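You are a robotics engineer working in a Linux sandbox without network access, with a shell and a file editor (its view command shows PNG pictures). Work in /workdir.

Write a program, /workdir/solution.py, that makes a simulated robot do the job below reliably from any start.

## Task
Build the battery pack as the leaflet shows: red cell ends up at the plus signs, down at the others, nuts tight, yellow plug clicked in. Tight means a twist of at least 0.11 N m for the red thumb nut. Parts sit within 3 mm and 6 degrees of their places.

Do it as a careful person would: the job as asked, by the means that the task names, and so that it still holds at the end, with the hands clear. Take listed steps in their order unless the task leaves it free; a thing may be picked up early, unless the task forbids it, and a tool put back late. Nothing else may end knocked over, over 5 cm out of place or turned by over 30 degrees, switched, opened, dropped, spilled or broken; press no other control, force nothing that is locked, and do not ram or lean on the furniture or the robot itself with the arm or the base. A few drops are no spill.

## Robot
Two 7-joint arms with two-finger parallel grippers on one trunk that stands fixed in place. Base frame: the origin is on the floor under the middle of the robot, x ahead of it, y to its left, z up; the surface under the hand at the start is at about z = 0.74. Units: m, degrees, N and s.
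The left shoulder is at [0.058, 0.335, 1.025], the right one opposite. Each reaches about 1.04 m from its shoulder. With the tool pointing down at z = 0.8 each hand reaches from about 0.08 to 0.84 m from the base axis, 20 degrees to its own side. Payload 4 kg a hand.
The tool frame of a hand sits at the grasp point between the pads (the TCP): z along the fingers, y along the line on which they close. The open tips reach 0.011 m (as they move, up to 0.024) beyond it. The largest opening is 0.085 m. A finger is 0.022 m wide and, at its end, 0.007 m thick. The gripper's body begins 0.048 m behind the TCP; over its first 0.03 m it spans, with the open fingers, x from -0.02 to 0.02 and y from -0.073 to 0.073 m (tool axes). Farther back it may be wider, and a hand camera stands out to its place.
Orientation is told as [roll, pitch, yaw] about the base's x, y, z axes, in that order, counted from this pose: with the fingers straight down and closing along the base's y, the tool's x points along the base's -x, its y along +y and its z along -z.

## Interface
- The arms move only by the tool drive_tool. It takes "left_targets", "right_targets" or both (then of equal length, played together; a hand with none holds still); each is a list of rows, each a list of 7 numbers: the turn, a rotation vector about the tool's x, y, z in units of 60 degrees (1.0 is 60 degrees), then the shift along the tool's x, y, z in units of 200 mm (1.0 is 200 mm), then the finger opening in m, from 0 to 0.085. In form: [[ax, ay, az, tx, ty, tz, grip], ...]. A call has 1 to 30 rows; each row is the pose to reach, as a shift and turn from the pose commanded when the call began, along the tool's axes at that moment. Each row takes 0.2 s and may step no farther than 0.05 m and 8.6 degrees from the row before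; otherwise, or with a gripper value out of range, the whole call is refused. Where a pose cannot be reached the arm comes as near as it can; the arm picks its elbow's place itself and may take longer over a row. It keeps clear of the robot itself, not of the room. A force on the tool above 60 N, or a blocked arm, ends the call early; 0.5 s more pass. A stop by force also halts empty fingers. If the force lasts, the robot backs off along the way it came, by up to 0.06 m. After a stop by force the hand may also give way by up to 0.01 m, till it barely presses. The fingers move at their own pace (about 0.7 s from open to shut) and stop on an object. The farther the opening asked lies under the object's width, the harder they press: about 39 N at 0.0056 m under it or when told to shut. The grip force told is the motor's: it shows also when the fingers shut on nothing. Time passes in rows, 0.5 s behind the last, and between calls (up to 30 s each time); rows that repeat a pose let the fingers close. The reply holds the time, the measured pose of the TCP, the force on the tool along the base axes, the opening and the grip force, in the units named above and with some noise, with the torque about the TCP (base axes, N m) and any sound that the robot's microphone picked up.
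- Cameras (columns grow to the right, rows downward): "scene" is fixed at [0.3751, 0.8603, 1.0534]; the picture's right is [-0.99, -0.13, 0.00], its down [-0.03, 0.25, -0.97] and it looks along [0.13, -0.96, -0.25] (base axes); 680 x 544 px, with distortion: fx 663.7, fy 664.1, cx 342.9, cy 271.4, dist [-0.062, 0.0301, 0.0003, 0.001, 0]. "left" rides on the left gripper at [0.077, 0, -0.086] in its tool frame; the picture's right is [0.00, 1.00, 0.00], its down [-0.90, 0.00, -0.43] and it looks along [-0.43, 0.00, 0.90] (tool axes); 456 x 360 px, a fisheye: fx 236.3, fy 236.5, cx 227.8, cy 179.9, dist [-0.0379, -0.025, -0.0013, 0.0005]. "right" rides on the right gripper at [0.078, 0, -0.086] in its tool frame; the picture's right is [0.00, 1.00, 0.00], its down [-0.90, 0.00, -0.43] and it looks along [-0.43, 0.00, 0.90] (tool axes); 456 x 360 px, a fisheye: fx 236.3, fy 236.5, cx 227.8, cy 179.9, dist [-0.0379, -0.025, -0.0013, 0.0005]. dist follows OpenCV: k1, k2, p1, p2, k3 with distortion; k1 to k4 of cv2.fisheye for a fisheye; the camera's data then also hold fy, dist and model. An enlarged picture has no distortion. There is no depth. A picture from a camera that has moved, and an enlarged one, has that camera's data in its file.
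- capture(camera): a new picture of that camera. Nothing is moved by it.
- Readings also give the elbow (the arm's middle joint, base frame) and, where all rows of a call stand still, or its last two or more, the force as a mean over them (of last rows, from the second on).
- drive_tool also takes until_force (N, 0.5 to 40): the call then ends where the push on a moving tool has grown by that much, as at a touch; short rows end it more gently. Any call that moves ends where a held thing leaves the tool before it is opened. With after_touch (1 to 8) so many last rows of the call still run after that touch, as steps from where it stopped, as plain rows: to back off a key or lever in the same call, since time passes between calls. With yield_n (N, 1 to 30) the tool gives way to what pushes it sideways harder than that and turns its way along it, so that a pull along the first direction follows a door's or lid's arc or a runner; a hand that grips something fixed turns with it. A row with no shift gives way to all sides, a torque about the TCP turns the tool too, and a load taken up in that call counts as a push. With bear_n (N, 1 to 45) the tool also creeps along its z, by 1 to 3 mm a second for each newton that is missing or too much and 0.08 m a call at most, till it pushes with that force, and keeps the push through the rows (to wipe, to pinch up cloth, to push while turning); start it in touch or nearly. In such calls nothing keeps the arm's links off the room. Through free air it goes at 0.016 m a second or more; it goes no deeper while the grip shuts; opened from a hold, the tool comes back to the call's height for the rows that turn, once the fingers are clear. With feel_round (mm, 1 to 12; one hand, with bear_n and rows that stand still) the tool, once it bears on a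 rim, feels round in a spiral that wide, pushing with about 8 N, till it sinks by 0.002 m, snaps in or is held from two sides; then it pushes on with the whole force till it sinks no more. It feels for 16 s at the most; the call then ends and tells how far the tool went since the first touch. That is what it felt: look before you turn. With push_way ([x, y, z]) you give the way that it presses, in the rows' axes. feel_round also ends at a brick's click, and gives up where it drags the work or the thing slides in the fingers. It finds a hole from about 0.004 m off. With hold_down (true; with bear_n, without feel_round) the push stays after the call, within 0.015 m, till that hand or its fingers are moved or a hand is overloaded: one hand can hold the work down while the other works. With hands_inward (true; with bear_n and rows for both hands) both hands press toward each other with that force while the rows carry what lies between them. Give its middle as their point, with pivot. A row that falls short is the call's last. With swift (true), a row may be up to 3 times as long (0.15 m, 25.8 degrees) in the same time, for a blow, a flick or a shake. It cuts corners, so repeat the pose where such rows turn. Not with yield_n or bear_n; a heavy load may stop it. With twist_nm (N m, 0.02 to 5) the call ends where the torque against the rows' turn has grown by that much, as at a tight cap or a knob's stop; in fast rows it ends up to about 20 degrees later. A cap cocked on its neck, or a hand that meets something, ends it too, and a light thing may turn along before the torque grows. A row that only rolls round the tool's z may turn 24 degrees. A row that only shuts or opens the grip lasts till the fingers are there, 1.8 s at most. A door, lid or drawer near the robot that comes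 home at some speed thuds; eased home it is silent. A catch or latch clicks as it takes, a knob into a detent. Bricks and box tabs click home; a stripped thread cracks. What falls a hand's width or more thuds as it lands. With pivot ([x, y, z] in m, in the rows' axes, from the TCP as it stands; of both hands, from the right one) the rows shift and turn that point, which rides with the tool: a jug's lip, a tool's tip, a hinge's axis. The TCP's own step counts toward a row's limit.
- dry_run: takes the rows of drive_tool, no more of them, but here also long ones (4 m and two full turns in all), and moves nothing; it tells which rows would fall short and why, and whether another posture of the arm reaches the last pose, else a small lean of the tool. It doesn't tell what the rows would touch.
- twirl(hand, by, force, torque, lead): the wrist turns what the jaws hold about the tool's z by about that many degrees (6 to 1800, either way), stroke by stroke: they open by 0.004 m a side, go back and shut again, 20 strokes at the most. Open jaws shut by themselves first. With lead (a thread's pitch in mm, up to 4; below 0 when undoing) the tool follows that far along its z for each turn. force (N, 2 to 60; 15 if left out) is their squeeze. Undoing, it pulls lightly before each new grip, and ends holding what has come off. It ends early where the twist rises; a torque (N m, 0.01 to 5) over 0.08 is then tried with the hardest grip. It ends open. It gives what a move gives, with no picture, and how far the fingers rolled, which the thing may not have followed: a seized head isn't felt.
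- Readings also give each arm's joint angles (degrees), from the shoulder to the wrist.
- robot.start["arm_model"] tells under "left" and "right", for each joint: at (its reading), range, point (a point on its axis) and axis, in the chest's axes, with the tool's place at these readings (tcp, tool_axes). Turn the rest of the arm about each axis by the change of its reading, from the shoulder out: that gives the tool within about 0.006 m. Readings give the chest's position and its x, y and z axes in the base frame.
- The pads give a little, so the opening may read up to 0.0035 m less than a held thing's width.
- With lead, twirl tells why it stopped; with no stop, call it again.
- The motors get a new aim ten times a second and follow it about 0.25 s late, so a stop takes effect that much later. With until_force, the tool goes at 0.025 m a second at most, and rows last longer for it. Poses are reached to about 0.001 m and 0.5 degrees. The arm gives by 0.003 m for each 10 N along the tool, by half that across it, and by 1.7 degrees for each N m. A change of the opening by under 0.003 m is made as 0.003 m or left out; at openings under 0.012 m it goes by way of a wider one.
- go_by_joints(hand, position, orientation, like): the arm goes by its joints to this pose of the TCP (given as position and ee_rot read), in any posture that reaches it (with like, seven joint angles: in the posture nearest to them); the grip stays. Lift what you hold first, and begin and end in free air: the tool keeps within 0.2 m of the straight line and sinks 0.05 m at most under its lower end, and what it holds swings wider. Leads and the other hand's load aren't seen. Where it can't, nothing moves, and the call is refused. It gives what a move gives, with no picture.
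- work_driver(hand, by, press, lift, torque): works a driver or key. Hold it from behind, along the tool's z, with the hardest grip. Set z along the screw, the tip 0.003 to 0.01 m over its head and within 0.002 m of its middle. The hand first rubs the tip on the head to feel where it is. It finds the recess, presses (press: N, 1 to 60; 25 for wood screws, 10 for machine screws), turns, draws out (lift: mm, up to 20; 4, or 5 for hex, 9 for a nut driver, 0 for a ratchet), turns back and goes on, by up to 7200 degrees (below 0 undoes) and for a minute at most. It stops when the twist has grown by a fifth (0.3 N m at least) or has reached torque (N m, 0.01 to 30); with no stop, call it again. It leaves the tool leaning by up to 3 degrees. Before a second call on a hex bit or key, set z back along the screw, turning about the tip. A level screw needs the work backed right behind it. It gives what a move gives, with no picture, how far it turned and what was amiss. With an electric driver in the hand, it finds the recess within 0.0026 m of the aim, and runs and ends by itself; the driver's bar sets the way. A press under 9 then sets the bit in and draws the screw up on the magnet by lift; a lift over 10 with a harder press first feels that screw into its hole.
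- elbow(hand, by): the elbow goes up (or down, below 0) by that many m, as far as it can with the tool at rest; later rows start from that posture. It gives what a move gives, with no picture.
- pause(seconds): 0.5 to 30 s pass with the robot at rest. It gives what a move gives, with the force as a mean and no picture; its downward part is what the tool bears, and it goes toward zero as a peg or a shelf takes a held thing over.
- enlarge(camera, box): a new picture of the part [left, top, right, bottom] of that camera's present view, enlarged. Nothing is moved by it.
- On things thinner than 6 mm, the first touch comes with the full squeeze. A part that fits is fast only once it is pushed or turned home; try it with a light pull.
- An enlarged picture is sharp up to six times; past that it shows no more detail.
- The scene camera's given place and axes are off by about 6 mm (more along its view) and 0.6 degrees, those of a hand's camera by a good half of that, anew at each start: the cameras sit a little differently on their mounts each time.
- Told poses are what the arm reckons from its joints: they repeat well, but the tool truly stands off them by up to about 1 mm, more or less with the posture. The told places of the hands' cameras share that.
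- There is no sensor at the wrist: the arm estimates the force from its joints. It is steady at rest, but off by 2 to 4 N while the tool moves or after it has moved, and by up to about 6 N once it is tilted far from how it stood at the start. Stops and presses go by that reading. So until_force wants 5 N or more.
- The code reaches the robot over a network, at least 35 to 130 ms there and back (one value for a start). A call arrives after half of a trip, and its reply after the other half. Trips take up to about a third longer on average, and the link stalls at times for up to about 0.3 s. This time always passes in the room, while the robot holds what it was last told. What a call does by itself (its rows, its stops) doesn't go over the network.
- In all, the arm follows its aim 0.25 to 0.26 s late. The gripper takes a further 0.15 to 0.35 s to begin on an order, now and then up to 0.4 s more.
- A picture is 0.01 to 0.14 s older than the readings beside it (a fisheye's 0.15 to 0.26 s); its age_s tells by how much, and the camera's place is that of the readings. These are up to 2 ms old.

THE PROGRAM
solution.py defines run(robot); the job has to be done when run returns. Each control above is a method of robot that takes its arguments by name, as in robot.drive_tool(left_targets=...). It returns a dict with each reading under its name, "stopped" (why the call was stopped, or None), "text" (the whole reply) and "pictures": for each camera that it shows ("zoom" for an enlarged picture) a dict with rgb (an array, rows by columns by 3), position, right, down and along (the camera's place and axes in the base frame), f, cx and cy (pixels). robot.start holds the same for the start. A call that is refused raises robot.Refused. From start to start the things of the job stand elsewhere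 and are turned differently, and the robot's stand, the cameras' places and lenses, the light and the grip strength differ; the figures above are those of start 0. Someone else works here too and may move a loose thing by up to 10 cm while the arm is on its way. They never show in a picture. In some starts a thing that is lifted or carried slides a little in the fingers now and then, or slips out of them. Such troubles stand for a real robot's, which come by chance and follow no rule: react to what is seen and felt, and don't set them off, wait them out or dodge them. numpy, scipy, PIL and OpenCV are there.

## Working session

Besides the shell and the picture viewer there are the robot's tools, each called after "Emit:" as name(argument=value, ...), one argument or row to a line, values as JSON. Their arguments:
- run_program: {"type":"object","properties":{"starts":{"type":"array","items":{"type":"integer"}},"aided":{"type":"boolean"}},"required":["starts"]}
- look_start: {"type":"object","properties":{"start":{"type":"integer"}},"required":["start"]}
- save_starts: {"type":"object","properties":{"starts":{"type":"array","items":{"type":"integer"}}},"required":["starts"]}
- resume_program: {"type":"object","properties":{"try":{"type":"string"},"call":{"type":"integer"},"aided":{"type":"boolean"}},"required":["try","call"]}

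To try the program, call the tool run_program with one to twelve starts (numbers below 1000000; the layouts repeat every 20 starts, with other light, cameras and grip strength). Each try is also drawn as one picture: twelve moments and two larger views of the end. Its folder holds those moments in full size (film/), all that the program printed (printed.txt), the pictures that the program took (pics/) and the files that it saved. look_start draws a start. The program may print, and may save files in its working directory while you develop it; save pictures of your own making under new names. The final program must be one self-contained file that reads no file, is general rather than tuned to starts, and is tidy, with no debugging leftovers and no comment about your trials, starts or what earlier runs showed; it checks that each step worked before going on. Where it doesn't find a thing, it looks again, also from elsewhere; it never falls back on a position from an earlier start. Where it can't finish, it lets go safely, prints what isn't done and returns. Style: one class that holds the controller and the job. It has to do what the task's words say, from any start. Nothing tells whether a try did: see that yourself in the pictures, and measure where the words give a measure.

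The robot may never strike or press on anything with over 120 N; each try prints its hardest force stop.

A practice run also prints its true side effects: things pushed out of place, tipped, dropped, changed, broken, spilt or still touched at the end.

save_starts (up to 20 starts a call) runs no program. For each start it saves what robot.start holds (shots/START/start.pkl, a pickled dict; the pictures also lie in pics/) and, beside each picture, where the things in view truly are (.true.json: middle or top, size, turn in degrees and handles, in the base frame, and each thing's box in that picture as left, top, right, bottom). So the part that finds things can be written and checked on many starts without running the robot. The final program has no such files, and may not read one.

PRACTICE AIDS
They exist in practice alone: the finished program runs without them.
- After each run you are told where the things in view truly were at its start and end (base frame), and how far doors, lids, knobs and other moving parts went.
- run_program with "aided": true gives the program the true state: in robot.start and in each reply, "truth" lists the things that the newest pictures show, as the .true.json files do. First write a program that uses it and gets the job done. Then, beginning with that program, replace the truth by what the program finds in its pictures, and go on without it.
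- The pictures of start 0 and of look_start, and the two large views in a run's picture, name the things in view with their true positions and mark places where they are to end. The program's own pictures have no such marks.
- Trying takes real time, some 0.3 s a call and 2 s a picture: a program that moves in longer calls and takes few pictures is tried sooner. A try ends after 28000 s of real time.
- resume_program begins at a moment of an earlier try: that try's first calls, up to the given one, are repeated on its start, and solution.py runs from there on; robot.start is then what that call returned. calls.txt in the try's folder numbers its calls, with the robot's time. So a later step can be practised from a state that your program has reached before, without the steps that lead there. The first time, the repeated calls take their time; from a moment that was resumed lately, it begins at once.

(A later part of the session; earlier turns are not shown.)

```bash
cd /workdir; grep -E "STEP|PRINT|fit |held|PICK|CAL|Error" runs/009_start0/log.txt | cut -c1-200
```

```text
CAL right [-2.01 3.84 -7.41 | -0.0 0.4 -0.3] holder [602.87 -21.64 740.40 | -0.0 -0.0 -95.0] [0.9  0.93 1.01]
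CAL left [-0.31 -1.05 5.76 | 0.0 0.3 0.3] holder [602.82 -21.52 739.68 | -0.0 -0.0 -95.1] [0.95 0.98 1.07]
=== STEP cell [-65.00 0.00 31.00 | 0.0 -90.0 0.0] after call 45 cpu 6
   fit <genexpr> cell [51] q 0.96 [463.82 79.10 758.31 | -0.8 -0.4 -7.9] d [-0.09 0.08 1.63 | -0.7 -0.5 -0.9]
   fit <genexpr> cell [51] q 0.65 [453.98 80.50 757.99 | -1.0 0.3 172.0] d [0.03 -0.26 1.31 | 0.2 0.7 -0.9]
PICK cell [463.82 79.10 758.31 | -0.8 -0.4 -7.9] left cost 18.5 [-14.50 0.00 18.37 | 0.0 0.0 0.0]
   fit fit_loose cell [53] q 0.81 [463.92 78.65 758.99 | -3.7 0.4 -7.9] d [0.17 -0.44 0.67 | -2.9 0.6 0.1]
   fit measure_held cell [60] q 0.61 [500.00 -0.53 900.10 | -35.5 -35.2 -84.9] d [0.05 0.08 -0.63 | -0.0 -0.2 0.1]
   held [14.55 0.08 -19.00 | -0.0 -0.2 0.1]
   fit fetch_upright cell [63] q 0.74 [500.37 -1.39 902.90 | -35.2 -35.7 -85.1] d [2.60 0.36 1.36 | 0.3 -0.1 -0.4]
   fit locate feat [72, 74] q 0.60 [602.92 -21.71 739.69 | -0.0 -0.0 -95.1] d [0.18 0.12 0.00 | -0.0 -0.0 -0.1]
   fit measure_held cell [75] q 0.71 [544.47 -161.96 877.06 | -77.0 -70.7 -70.4] d [-1.17 -0.15 -0.88 | 0.0 -0.2 0.0]
   held [2.03 -0.15 -29.34 | 0.0 -95.2 0.0]
PRINT short cell 1.6097782726881569
=== STEP cell [-13.00 0.00 31.00 | 0.0 -90.0 0.0] after call 80 cpu 8
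   fit <genexpr> cell [86] q 0.95 [469.87 120.68 758.49 | -0.6 -2.5 -8.2] d [0.50 0.29 1.80 | -0.4 -2.5 0.7]
   fit <genexpr> cell [86] q 0.69 [459.72 122.20 757.71 | -1.0 -2.0 172.1] d [-0.23 -0.21 1.03 | -1.4 0.5 0.9]
PICK cell [469.87 120.68 758.49 | -0.6 -2.5 -8.2] left cost 18.3 [-14.50 0.00 18.37 | 0.0 0.0 0.0]
   fit fit_loose cell [88] q 0.82 [469.61 120.28 759.12 | -3.9 0.3 -7.9] d [-0.18 -0.44 0.64 | -3.5 2.6 0.4]
   fit measure_held cell [95] q 0.65 [499.95 0.02 900.46 | -35.0 -35.1 -85.0] d [0.44 -0.01 -0.19 | 0.1 -0.0 -0.0]
   held [14.94 -0.01 -18.56 | 0.1 -0.0 -0.0]
   fit fetch_upright cell [98] q 0.76 [500.04 -0.97 903.07 | -36.3 -34.4 -85.8] d [2.55 0.10 1.15 | -1.4 -0.3 -0.4]
   fit locate feat [107, 109] q 0.69 [603.67 -22.48 739.69 | -0.0 -0.0 -95.1] d [0.70 0.82 0.00 | 0.0 -0.0 0.0]
   fit measure_held cell [110] q 0.68 [545.03 -160.88 878.03 | -73.4 -66.6 -72.7] d [-1.10 -0.17 -0.60 | 0.0 -0.2 0.2]
   held [0.60 -0.17 -28.47 | -0.2 -90.2 0.2]
PRINT short cell 0.8388720931176152
=== STEP cell [39.00 0.00 31.00 | 0.0 -90.0 0.0] after call 115 cpu 9
   fit <genexpr> cell [121] q 0.94 [475.74 162.33 759.43 | -0.9 -2.5 -8.2] d [0.10 0.32 2.75 | -0.7 -2.6 0.8]
   fit <genexpr> cell [121] q 0.69 [465.59 163.87 758.26 | -1.3 -7.9 171.9] d [0.17 -0.26 1.57 | -5.3 0.5 1.1]
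PICK cell [475.74 162.33 759.43 | -0.9 -2.5 -8.2] left cost 15.1 [-14.50 0.00 18.37 | 0.0 0.0 0.0]
   fit fit_loose cell [123] q 0.78 [475.33 161.70 759.14 | -5.6 0.6 -7.9] d [-0.33 -0.68 -0.29 | -4.9 2.7 0.4]
   fit measure_held cell [130] q 0.62 [499.95 -0.35 900.01 | -35.4 -35.3 -84.8] d [0.39 -0.30 -0.61 | -0.0 -0.2 0.2]
   held [14.89 -0.30 -18.98 | -0.0 -0.2 0.2]
   fit fetch_upright cell [133] q 0.74 [500.30 -1.24 902.23 | -36.0 -35.1 -85.5] d [2.20 0.35 0.93 | -0.7 -0.2 -0.4]
   fit locate feat [142, 144] q 0.69 [604.02 -22.71 739.69 | -0.0 -0.0 -95.0] d [0.20 0.37 0.00 | -0.0 -0.0 0.1]
   fit measure_held cell [145] q 0.68 [545.72 -161.23 878.09 | -72.8 -66.8 -72.7] d [-0.34 -0.35 -0.35 | 0.2 0.0 0.3]
   held [0.35 -0.35 -27.71 | -0.1 -90.0 0.4]
PRINT short cell 1.403484055798156
=== STEP cell [-39.00 0.00 31.80 | -127.3 -0.0 127.3] after call 150 cpu 10
   fit <genexpr> cell [156] q 0.96 [481.00 204.16 758.88 | 1.2 -0.7 -8.0] d [0.01 0.42 2.22 | 1.2 -0.6 1.7]
   fit <genexpr> cell [156] q 0.69 [471.15 205.63 758.18 | -0.6 5.6 171.9] d [-0.05 -0.22 1.52 | 3.7 0.7 1.6]
PICK cell [481.00 204.16 758.88 | 1.2 -0.7 -8.0] left cost 8.2 [14.50 -0.00 18.37 | 0.0 0.0 180.0]
   fit fit_loose cell [158] q 0.94 [481.05 204.06 759.31 | 3.0 -0.9 -7.8] d [0.06 -0.09 0.44 | 1.8 -0.1 0.2]
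   fit measure_held cell [164] q 0.61 [500.55 -1.17 898.92 | -34.4 34.5 85.7] d [-0.12 0.10 -0.78 | -0.1 -0.8 0.4]
   held [14.62 -0.10 -19.15 | -1.3 0.2 -179.6]
   fit fetch_upright cell [167] q 0.68 [500.65 -1.88 900.44 | -33.9 35.8 84.8] d [-1.57 -0.08 0.61 | 1.3 0.6 -0.3]
   fit locate feat [177, 179] q 0.78 [604.19 -22.62 739.69 | -0.0 -0.0 -95.0] d [-0.11 0.16 0.00 | 0.0 -0.0 0.0]
   fit measure_held cell [180] q 0.75 [546.56 -160.92 878.25 | -66.0 71.6 65.4] d [0.48 -0.00 0.33 | -0.1 -0.0 -0.1]
   held [-0.33 0.00 -27.85 | -127.2 -0.2 127.3]
PRINT short cell 0.87168033178353
=== STEP cell [13.00 0.00 31.80 | -127.3 -0.0 127.3] after call 185 cpu 12
   fit <genexpr> cell [191] q 0.94 [487.16 245.77 759.22 | -5.5 -2.0 -8.4] d [-0.01 0.16 2.57 | -5.4 -2.4 -0.4]
   fit <genexpr> cell [191] q 0.69 [477.03 247.25 758.49 | -0.8 0.7 172.0] d [0.25 -0.22 1.84 | 0.4 0.6 0.0]
PICK cell [487.16 245.77 759.22 | -5.5 -2.0 -8.4] left cost 6.8 [14.50 -0.00 18.37 | 0.0 0.0 180.0]
   fit fit_loose cell [193] q 0.94 [486.82 245.58 758.81 | -4.6 -0.4 -7.8] d [-0.33 -0.21 -0.42 | 0.9 1.7 0.6]
   fit measure_held cell [199] q 0.60 [500.41 0.01 900.61 | -34.9 35.2 85.2] d [0.22 0.14 0.16 | -0.1 -0.4 0.1]
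   held [14.28 -0.14 -18.21 | -0.6 0.2 -179.9]
   fit fetch_upright cell [202] q 0.69 [500.68 -0.52 902.07 | -34.2 36.7 84.3] d [-1.41 -0.25 0.66 | 1.5 0.6 -0.2]
   fit locate feat [211, 213] q 0.79 [603.94 -22.60 739.69 | -0.0 -0.0 -95.0] d [-0.00 -0.25 0.00 | -0.0 -0.0 0.0]
   fit measure_held cell [214] q 0.76 [546.13 -161.54 878.48 | -65.6 71.8 65.7] d [0.45 0.04 -0.29 | -0.0 0.1 0.2]
   held [0.29 -0.04 -27.82 | 127.2 -0.2 -127.1]
PRINT short cell 0.6866653828764271
=== STEP cell [65.00 0.00 31.80 | -127.3 -0.0 127.3] after call 219 cpu 13
   fit <genexpr> cell [225] q 0.93 [492.87 287.30 758.90 | 1.7 -2.6 -8.3] d [0.25 0.31 2.28 | 1.9 -2.5 0.0]
   fit <genexpr> cell [225] q 0.68 [482.75 288.88 757.92 | -0.6 4.1 171.9] d [-0.00 -0.41 1.30 | 2.7 0.6 0.3]
PICK cell [492.87 287.30 758.90 | 1.7 -2.6 -8.3] left cost 7.9 [14.50 -0.00 18.37 | 0.0 0.0 180.0]
   fit fit_loose cell [227] q 0.96 [492.69 287.09 759.45 | -1.4 -0.6 -7.8] d [-0.13 -0.22 0.56 | -3.2 1.8 0.5]
   fit measure_held cell [233] q 0.63 [499.00 0.05 900.24 | -34.9 34.2 84.6] d [-0.27 0.17 -0.45 | -0.2 -0.8 -0.4]
   held [14.77 -0.17 -18.82 | 1.2 -0.3 179.6]
   fit fetch_upright cell [236] q 0.67 [499.14 -0.34 902.16 | -34.6 35.3 84.0] d [-1.62 -0.16 1.11 | 1.0 0.6 -0.1]
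   fit locate feat [247, 249] q 0.76 [604.11 -22.70 739.69 | -0.0 -0.0 -95.1] d [0.08 0.18 0.00 | -0.0 -0.0 -0.1]
   fit measure_held cell [250] q 0.74 [546.42 -161.23 878.14 | -65.2 71.5 66.1] d [0.18 0.28 -0.76 | -0.0 -0.2 0.3]
   held [0.76 -0.28 -27.55 | 126.9 -0.3 -127.3]
PRINT short cell 0.8435834138147378
=== STEP frame [0.00 0.00 43.00 | 0.0 0.0 0.0] after call 255 cpu 14
   fit <genexpr> frame [260] q 0.89 [446.37 -280.37 739.92 | 0.1 -0.2 -77.7] d [-4.58 -4.03 0.16 | 0.2 -0.1 1.5]
PICK frame [446.37 -280.37 739.92 | 0.1 -0.2 -77.7] right cost 0.0 [0.00 0.00 26.96 | 0.0 0.0 0.0]
   fit fit_loose frame [262, 263] q 0.85 [446.27 -280.32 740.22 | -0.0 -0.1 -77.6] d [-0.07 -0.08 0.30 | -0.2 0.0 0.0]
270 t522 travel<locate<line_up<set_in r 18 [ 466.  -228.8  892.8] [0.1, 0.0, -80.5] F [0.3, 3.4, -0.3] o0.0 j4 107 j7 118 ['heard: thud', 'stopped in row 6 (right hand): the held thing left the tool; 
PRINT Trouble: the frame slipped out of the right hand
=== STEP frame [0.00 0.00 43.00 | 0.0 0.0 0.0] after call 270 cpu 19
   fit <genexpr> frame [275] q 0.69 [435.99 -282.42 736.77 | 1.8 -5.3 -89.5] d [-6.32 -3.29 -2.99 | 4.6 -2.0 5.5]
PICK frame [435.99 -282.42 736.77 | 1.8 -5.3 -89.5] right cost 0.0 [0.00 0.00 26.96 | 0.0 0.0 0.0]
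   fit fit_loose frame [277, 278] q 0.18 [437.76 -283.17 736.61 | 1.5 -4.2 -90.5] d [0.75 1.75 -0.33 | -0.9 0.5 -0.9]
PRINT Trouble: the frame is no longer where it was
=== STEP frame [0.00 0.00 43.00 | 0.0 0.0 0.0] after call 278 cpu 24
   fit <genexpr> frame [283] q 0.89 [444.93 -336.66 739.94 | -0.1 -0.3 -89.9] d [-4.09 -4.55 0.17 | 0.1 -0.2 5.2]
PICK frame [444.93 -336.66 739.94 | -0.1 -0.3 -89.9] right cost 0.0 [0.00 0.00 26.96 | 0.0 0.0 0.0]
   fit fit_loose frame [285, 286] q 0.89 [444.91 -336.89 740.28 | -0.1 -0.1 -89.8] d [0.23 -0.02 0.34 | -0.1 0.1 0.1]
   fit locate feat [292, 294] q 0.84 [603.97 -22.59 739.69 | -0.0 -0.0 -94.9] d [-0.09 -0.15 0.00 | -0.0 0.0 0.2]
   fit measure_held frame [295, 296] q 0.87 [545.85 -160.11 874.13 | 0.2 0.1 -95.3] d [-0.43 -0.09 -4.61 | 0.1 0.1 0.0]
   held [-0.43 -0.09 -31.57 | 0.1 0.1 0.0]
PRINT short frame 20.84352271139334
=== STEP link [-52.00 0.00 52.50 | 0.0 0.0 0.0] after call 301 cpu 29
   fit <genexpr> link [306] q 1.00 [730.53 -351.42 739.69 | -4.4 -0.3 38.4] d [-0.52 -1.09 -0.06 | -4.2 1.2 0.1]
PICK link [730.53 -351.42 739.69 | -4.4 -0.3 38.4] right cost 11.6 [0.00 0.00 31.50 | 0.0 0.0 180.0]
   fit fit_loose link [308] q 0.97 [730.93 -350.83 741.13 | 0.2 -0.8 38.6] d [0.65 0.10 1.46 | 4.1 -1.9 0.2]
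   fit locate feat [314, 316] q 0.34 [603.38 -22.50 739.69 | -0.0 -0.0 -95.1] d [-0.05 -0.60 -0.00 | 0.0 0.0 -0.1]
   fit locate feat [318, 320] q 0.38 [603.33 -21.83 739.69 | -0.0 -0.0 -94.9] d [-0.71 -0.71 0.00 | -0.0 -0.0 0.0]
   fit locate feat [322, 324] q 0.49 [603.93 -22.46 739.69 | -0.0 -0.0 -95.2] d [-0.13 -0.05 0.00 | -0.0 0.0 -0.2]
   fit measure_held link [325] q 0.53 [531.52 -160.13 873.57 | 0.3 -0.3 85.1] d [-0.05 0.12 -0.73 | -0.0 -0.4 0.1]
   held [0.05 -0.12 -32.23 | -0.6 0.1 -179.9]
PRINT short link 0.6972949989310067
=== STEP link [0.00 0.00 52.50 | 0.0 0.0 0.0] after call 332 cpu 30
   fit <genexpr> link [339] q 1.00 [687.38 18.59 740.19 | -3.9 -1.2 3.9] d [0.60 -0.97 0.51 | -3.9 -1.0 -0.4]
PICK link [687.38 18.59 740.19 | -3.9 -1.2 3.9] right cost 19.1 [-8.06 0.00 32.80 | 0.0 -8.0 0.0]
   fit fit_loose link [341] q 0.99 [686.81 18.95 741.41 | -0.0 0.9 3.7] d [-0.52 0.31 1.26 | 4.0 2.0 -0.1]
   fit locate feat [349, 351] q 0.67 [604.01 -22.70 739.69 | -0.0 -0.0 -95.0] d [0.23 0.10 0.00 | -0.0 -0.0 0.2]
   fit measure_held link [352] q 0.39 [545.13 -164.87 871.66 | 7.0 5.7 -97.7] d [0.29 -0.82 -0.81 | 0.5 0.1 -2.9]
   fit measure_held link [352] q 0.48 [545.72 -165.05 871.58 | 6.4 5.7 -94.8] d [-0.28 -0.21 4.08 | -0.0 -0.2 0.0]
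   held [3.71 -0.21 -34.53 | -0.0 7.8 0.0]
PRINT short link 1.023968442665506
=== STEP link [52.00 0.00 52.50 | 0.0 0.0 0.0] after call 358 cpu 32
   fit <genexpr> link [365] q 1.00 [480.32 9.05 739.72 | -5.1 0.5 21.9] d [-0.44 -1.33 0.03 | -4.8 1.5 -0.3]
PICK link [480.32 9.05 739.72 | -5.1 0.5 21.9] right cost 11.6 [0.00 0.00 31.50 | 0.0 0.0 180.0]
   fit fit_loose link [367] q 0.93 [480.62 9.61 741.09 | 0.2 -0.5 22.2] d [0.45 0.29 1.41 | 4.9 -2.0 0.3]
   fit locate feat [373, 375] q 0.81 [604.05 -22.66 739.69 | -0.0 -0.0 -95.0] d [-0.04 0.03 0.00 | -0.0 -0.0 0.0]
   fit measure_held link [376] q 0.46 [546.22 -161.36 873.62 | 0.1 -0.2 84.0] d [-0.51 0.11 -0.99 | -0.3 -0.5 -1.1]
   held [0.51 -0.11 -32.49 | 0.8 -0.5 178.9]
PRINT short link 2.318394536112713
=== STEP cover [0.00 0.00 57.00 | 0.0 0.0 0.0] after call 381 cpu 33
   fit <genexpr> cover [386] q 1.00 [575.81 -319.14 740.20 | -0.5 -0.5 81.3] d [-0.10 -0.44 0.43 | -0.6 -0.0 0.1]
PICK cover [575.81 -319.14 740.20 | -0.5 -0.5 81.3] right cost 0.0 [0.00 0.00 26.96 | 0.0 0.0 180.0]
   fit fit_loose cover [388, 389] q 0.99 [576.04 -319.19 740.41 | -0.1 -0.2 81.4] d [-0.02 -0.23 0.21 | 0.5 -0.0 0.1]
   fit locate feat [395, 397] q 0.79 [603.99 -22.58 739.69 | -0.0 -0.0 -95.0] d [-0.08 -0.07 0.00 | 0.0 -0.0 -0.0]
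   fit measure_held cover [398, 399] q 0.83 [545.39 -161.10 879.02 | -0.6 0.1 85.4] d [-0.21 0.14 -0.22 | -0.2 0.4 0.1]
   held [0.21 -0.14 -27.18 | 0.6 0.3 -179.9]
PRINT short cover 1.628817692006173
=== STEP nut [-92.00 0.00 80.50 | 0.0 0.0 0.0] after call 404 cpu 34
   fit <genexpr> nut [410] q 0.77 [709.03 276.10 738.71 | 8.3 -2.2 -6.4] d [-0.11 1.90 -0.87 | 8.4 -1.9 -2.0]
PICK nut [709.03 276.10 738.71 | 8.3 -2.2 -6.4] left cost 0.0 [0.00 0.00 27.50 | 0.0 0.0 90.0]
   fit fit_loose nut [412] q 0.88 [708.69 273.97 739.66 | 0.1 0.0 -1.6] d [-0.07 -1.99 1.25 | -8.2 2.1 4.8]
   fit locate feat [418] q 0.86 [603.79 -21.45 739.69 | -0.0 -0.0 -95.0] d [-1.11 -0.30 0.00 | -0.0 0.0 0.0]
   fit measure_held nut [419] q 0.77 [545.76 123.56 877.42 | 0.2 0.1 29.9] d [0.04 -0.06 1.02 | 0.1 -0.2 0.0]
   held [-0.06 -0.04 -26.48 | -0.0 -0.2 -90.0]
PRINT short nut 1.0626293947748593
PRINT None ['t: 835.7', 'fingers rolled: 870.0', 'strokes: 6'] 102.01142756468096
PRINT None ['t: 906.8', 'fingers rolled: 900.0', 'strokes: 6'] 100.611427564681
PRINT the twist at the wrist rose to the torque asked for ['t: 956.1', 'fingers rolled: 399.0', 'strokes: 5', 'stopped: the twist at the wrist rose to the torque asked for'] 99.71142756468099
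=== STEP nut [92.00 0.00 80.50 | 0.0 0.0 0.0] after call 427 cpu 35
   fit <genexpr> nut [432] q 0.80 [598.91 344.56 740.48 | 3.8 4.3 -51.0] d [-1.27 -0.15 0.92 | 1.6 5.4 -1.0]
PICK nut [598.91 344.56 740.48 | 3.8 4.3 -51.0] left cost 0.0 [0.00 0.00 27.50 | 0.0 0.0 120.0]
   fit fit_loose nut [436] q 0.90 [599.34 343.58 740.33 | 0.2 -0.1 -71.0] d [1.04 -0.29 -0.05 | -0.3 -5.6 -19.9]
   fit <genexpr> nut [451] q 0.72 [534.34 -14.08 740.29 | 2.7 -5.1 129.8] d [1.12 -0.19 0.60 | -2.8 -3.7 -0.1]
PICK nut [534.34 -14.08 740.29 | 2.7 -5.1 129.8] right cost 0.0 [0.00 0.00 27.50 | 0.0 0.0 0.0]
   fit fit_loose nut [454] q 0.89 [534.46 -15.17 740.96 | 0.3 0.2 142.4] d [-0.86 0.58 0.76 | 3.4 3.2 12.4]
   fit locate feat [460] q 0.70 [602.02 -20.92 739.69 | -0.0 -0.0 -95.0] d [-0.37 -1.81 0.00 | -0.0 -0.0 -0.0]
   fit measure_held nut [461] q 0.72 [525.36 -152.87 878.25 | -0.4 0.0 -120.0] d [-0.11 -0.42 -0.15 | -0.1 -0.3 -0.0]
   held [-0.11 -0.42 -27.65 | -0.1 -0.3 -0.0]
PRINT short nut -3.2671638141118535
PRINT None ['t: 1092.0', 'fingers rolled: 950.0', 'strokes: 6'] 102.31124575881789
PRINT None ['t: 1162.2', 'fingers rolled: 900.0', 'strokes: 6'] 101.51124575881786
PRINT the twist at the wrist rose to the torque asked for ['t: 1201.0', 'fingers rolled: 322.0', 'strokes: 4', 'stopped: the twist at the wrist rose to the torque asked for'] 100.91124575881793
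=== STEP plug [116.00 0.00 22.00 | 0.0 -90.0 0.0] after call 469 cpu 37
   fit <genexpr> plug [475] q 0.90 [559.53 182.77 742.10 | 0.0 2.3 53.9] d [0.74 1.00 -3.52 | 1.1 2.0 -0.1]
   fit <genexpr> plug [475] q 0.10 [562.72 181.49 741.94 | 2.2 1.9 94.1] d [0.94 0.77 -3.68 | 2.6 -0.4 -4.9]
   fit <genexpr> plug [475] q 0.00 [566.89 182.69 745.62 | -0.0 0.0 144.1] d [0.00 0.00 0.00 | 0.0 0.0 0.0]
   fit <genexpr> plug [475] q 0.10 [566.71 188.38 740.68 | 14.9 -7.2 -166.7] d [0.74 -2.11 -4.93 | 5.7 9.8 3.5]
   fit <genexpr> plug [475] q 0.26 [565.89 186.60 760.35 | 34.1 4.2 -121.5] d [2.43 1.90 14.73 | 9.6 26.4 1.4]
   fit <genexpr> plug [475] q 0.10 [562.53 191.88 735.42 | 5.4 -15.0 -85.7] d [-1.23 0.68 -10.20 | 12.6 -7.2 -5.2]
   fit <genexpr> plug [475] q 0.00 [558.79 188.56 745.62 | -0.0 -0.0 -35.9] d [0.00 0.00 0.00 | 0.0 0.0 0.0]
   fit <genexpr> plug [475] q 0.10 [557.64 185.24 742.68 | 4.4 8.4 16.1] d [-0.20 0.44 -2.94 | 5.1 8.0 7.0]
PICK plug [559.53 182.77 742.10 | 0.0 2.3 53.9] left cost 1.3 [-13.00 0.00 20.00 | 0.0 0.0 0.0]
   fit fit_loose plug [477] q 0.85 [560.15 182.40 745.06 | -0.3 1.5 53.8] d [-0.03 -0.67 2.97 | -0.6 -0.6 -0.1]
   fit measure_held plug [484] q 0.62 [500.07 4.47 901.29 | -32.1 -31.7 -88.6] d [-2.47 0.04 3.34 | -1.2 4.6 -2.1]
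   held [10.53 0.04 -16.66 | -1.2 4.6 -2.1]
   fit fetch_upright plug [487] q 0.50 [500.21 1.00 899.12 | -41.0 -42.0 -83.7] d [1.21 0.27 -3.90 | 1.8 -12.6 1.3]
   fit locate feat [498] q 0.99 [602.74 -20.88 739.69 | -0.0 -0.0 -95.0] d [-0.11 0.72 0.00 | -0.0 -0.0 -0.0]
   fit measure_held plug [499] q 0.73 [551.51 -79.66 859.12 | 47.2 -50.3 75.4] d [-2.40 0.02 -3.80 | 0.4 11.9 -0.3]
   held [1.61 0.02 -34.99 | 0.6 -63.1 -0.0]
PRINT short plug 9.893326086103716 t: 1271.4
PRINT short plug 9.762321859154934 t: 1273.2
PRINT short plug 9.753388817600463 t: 1275.5
```

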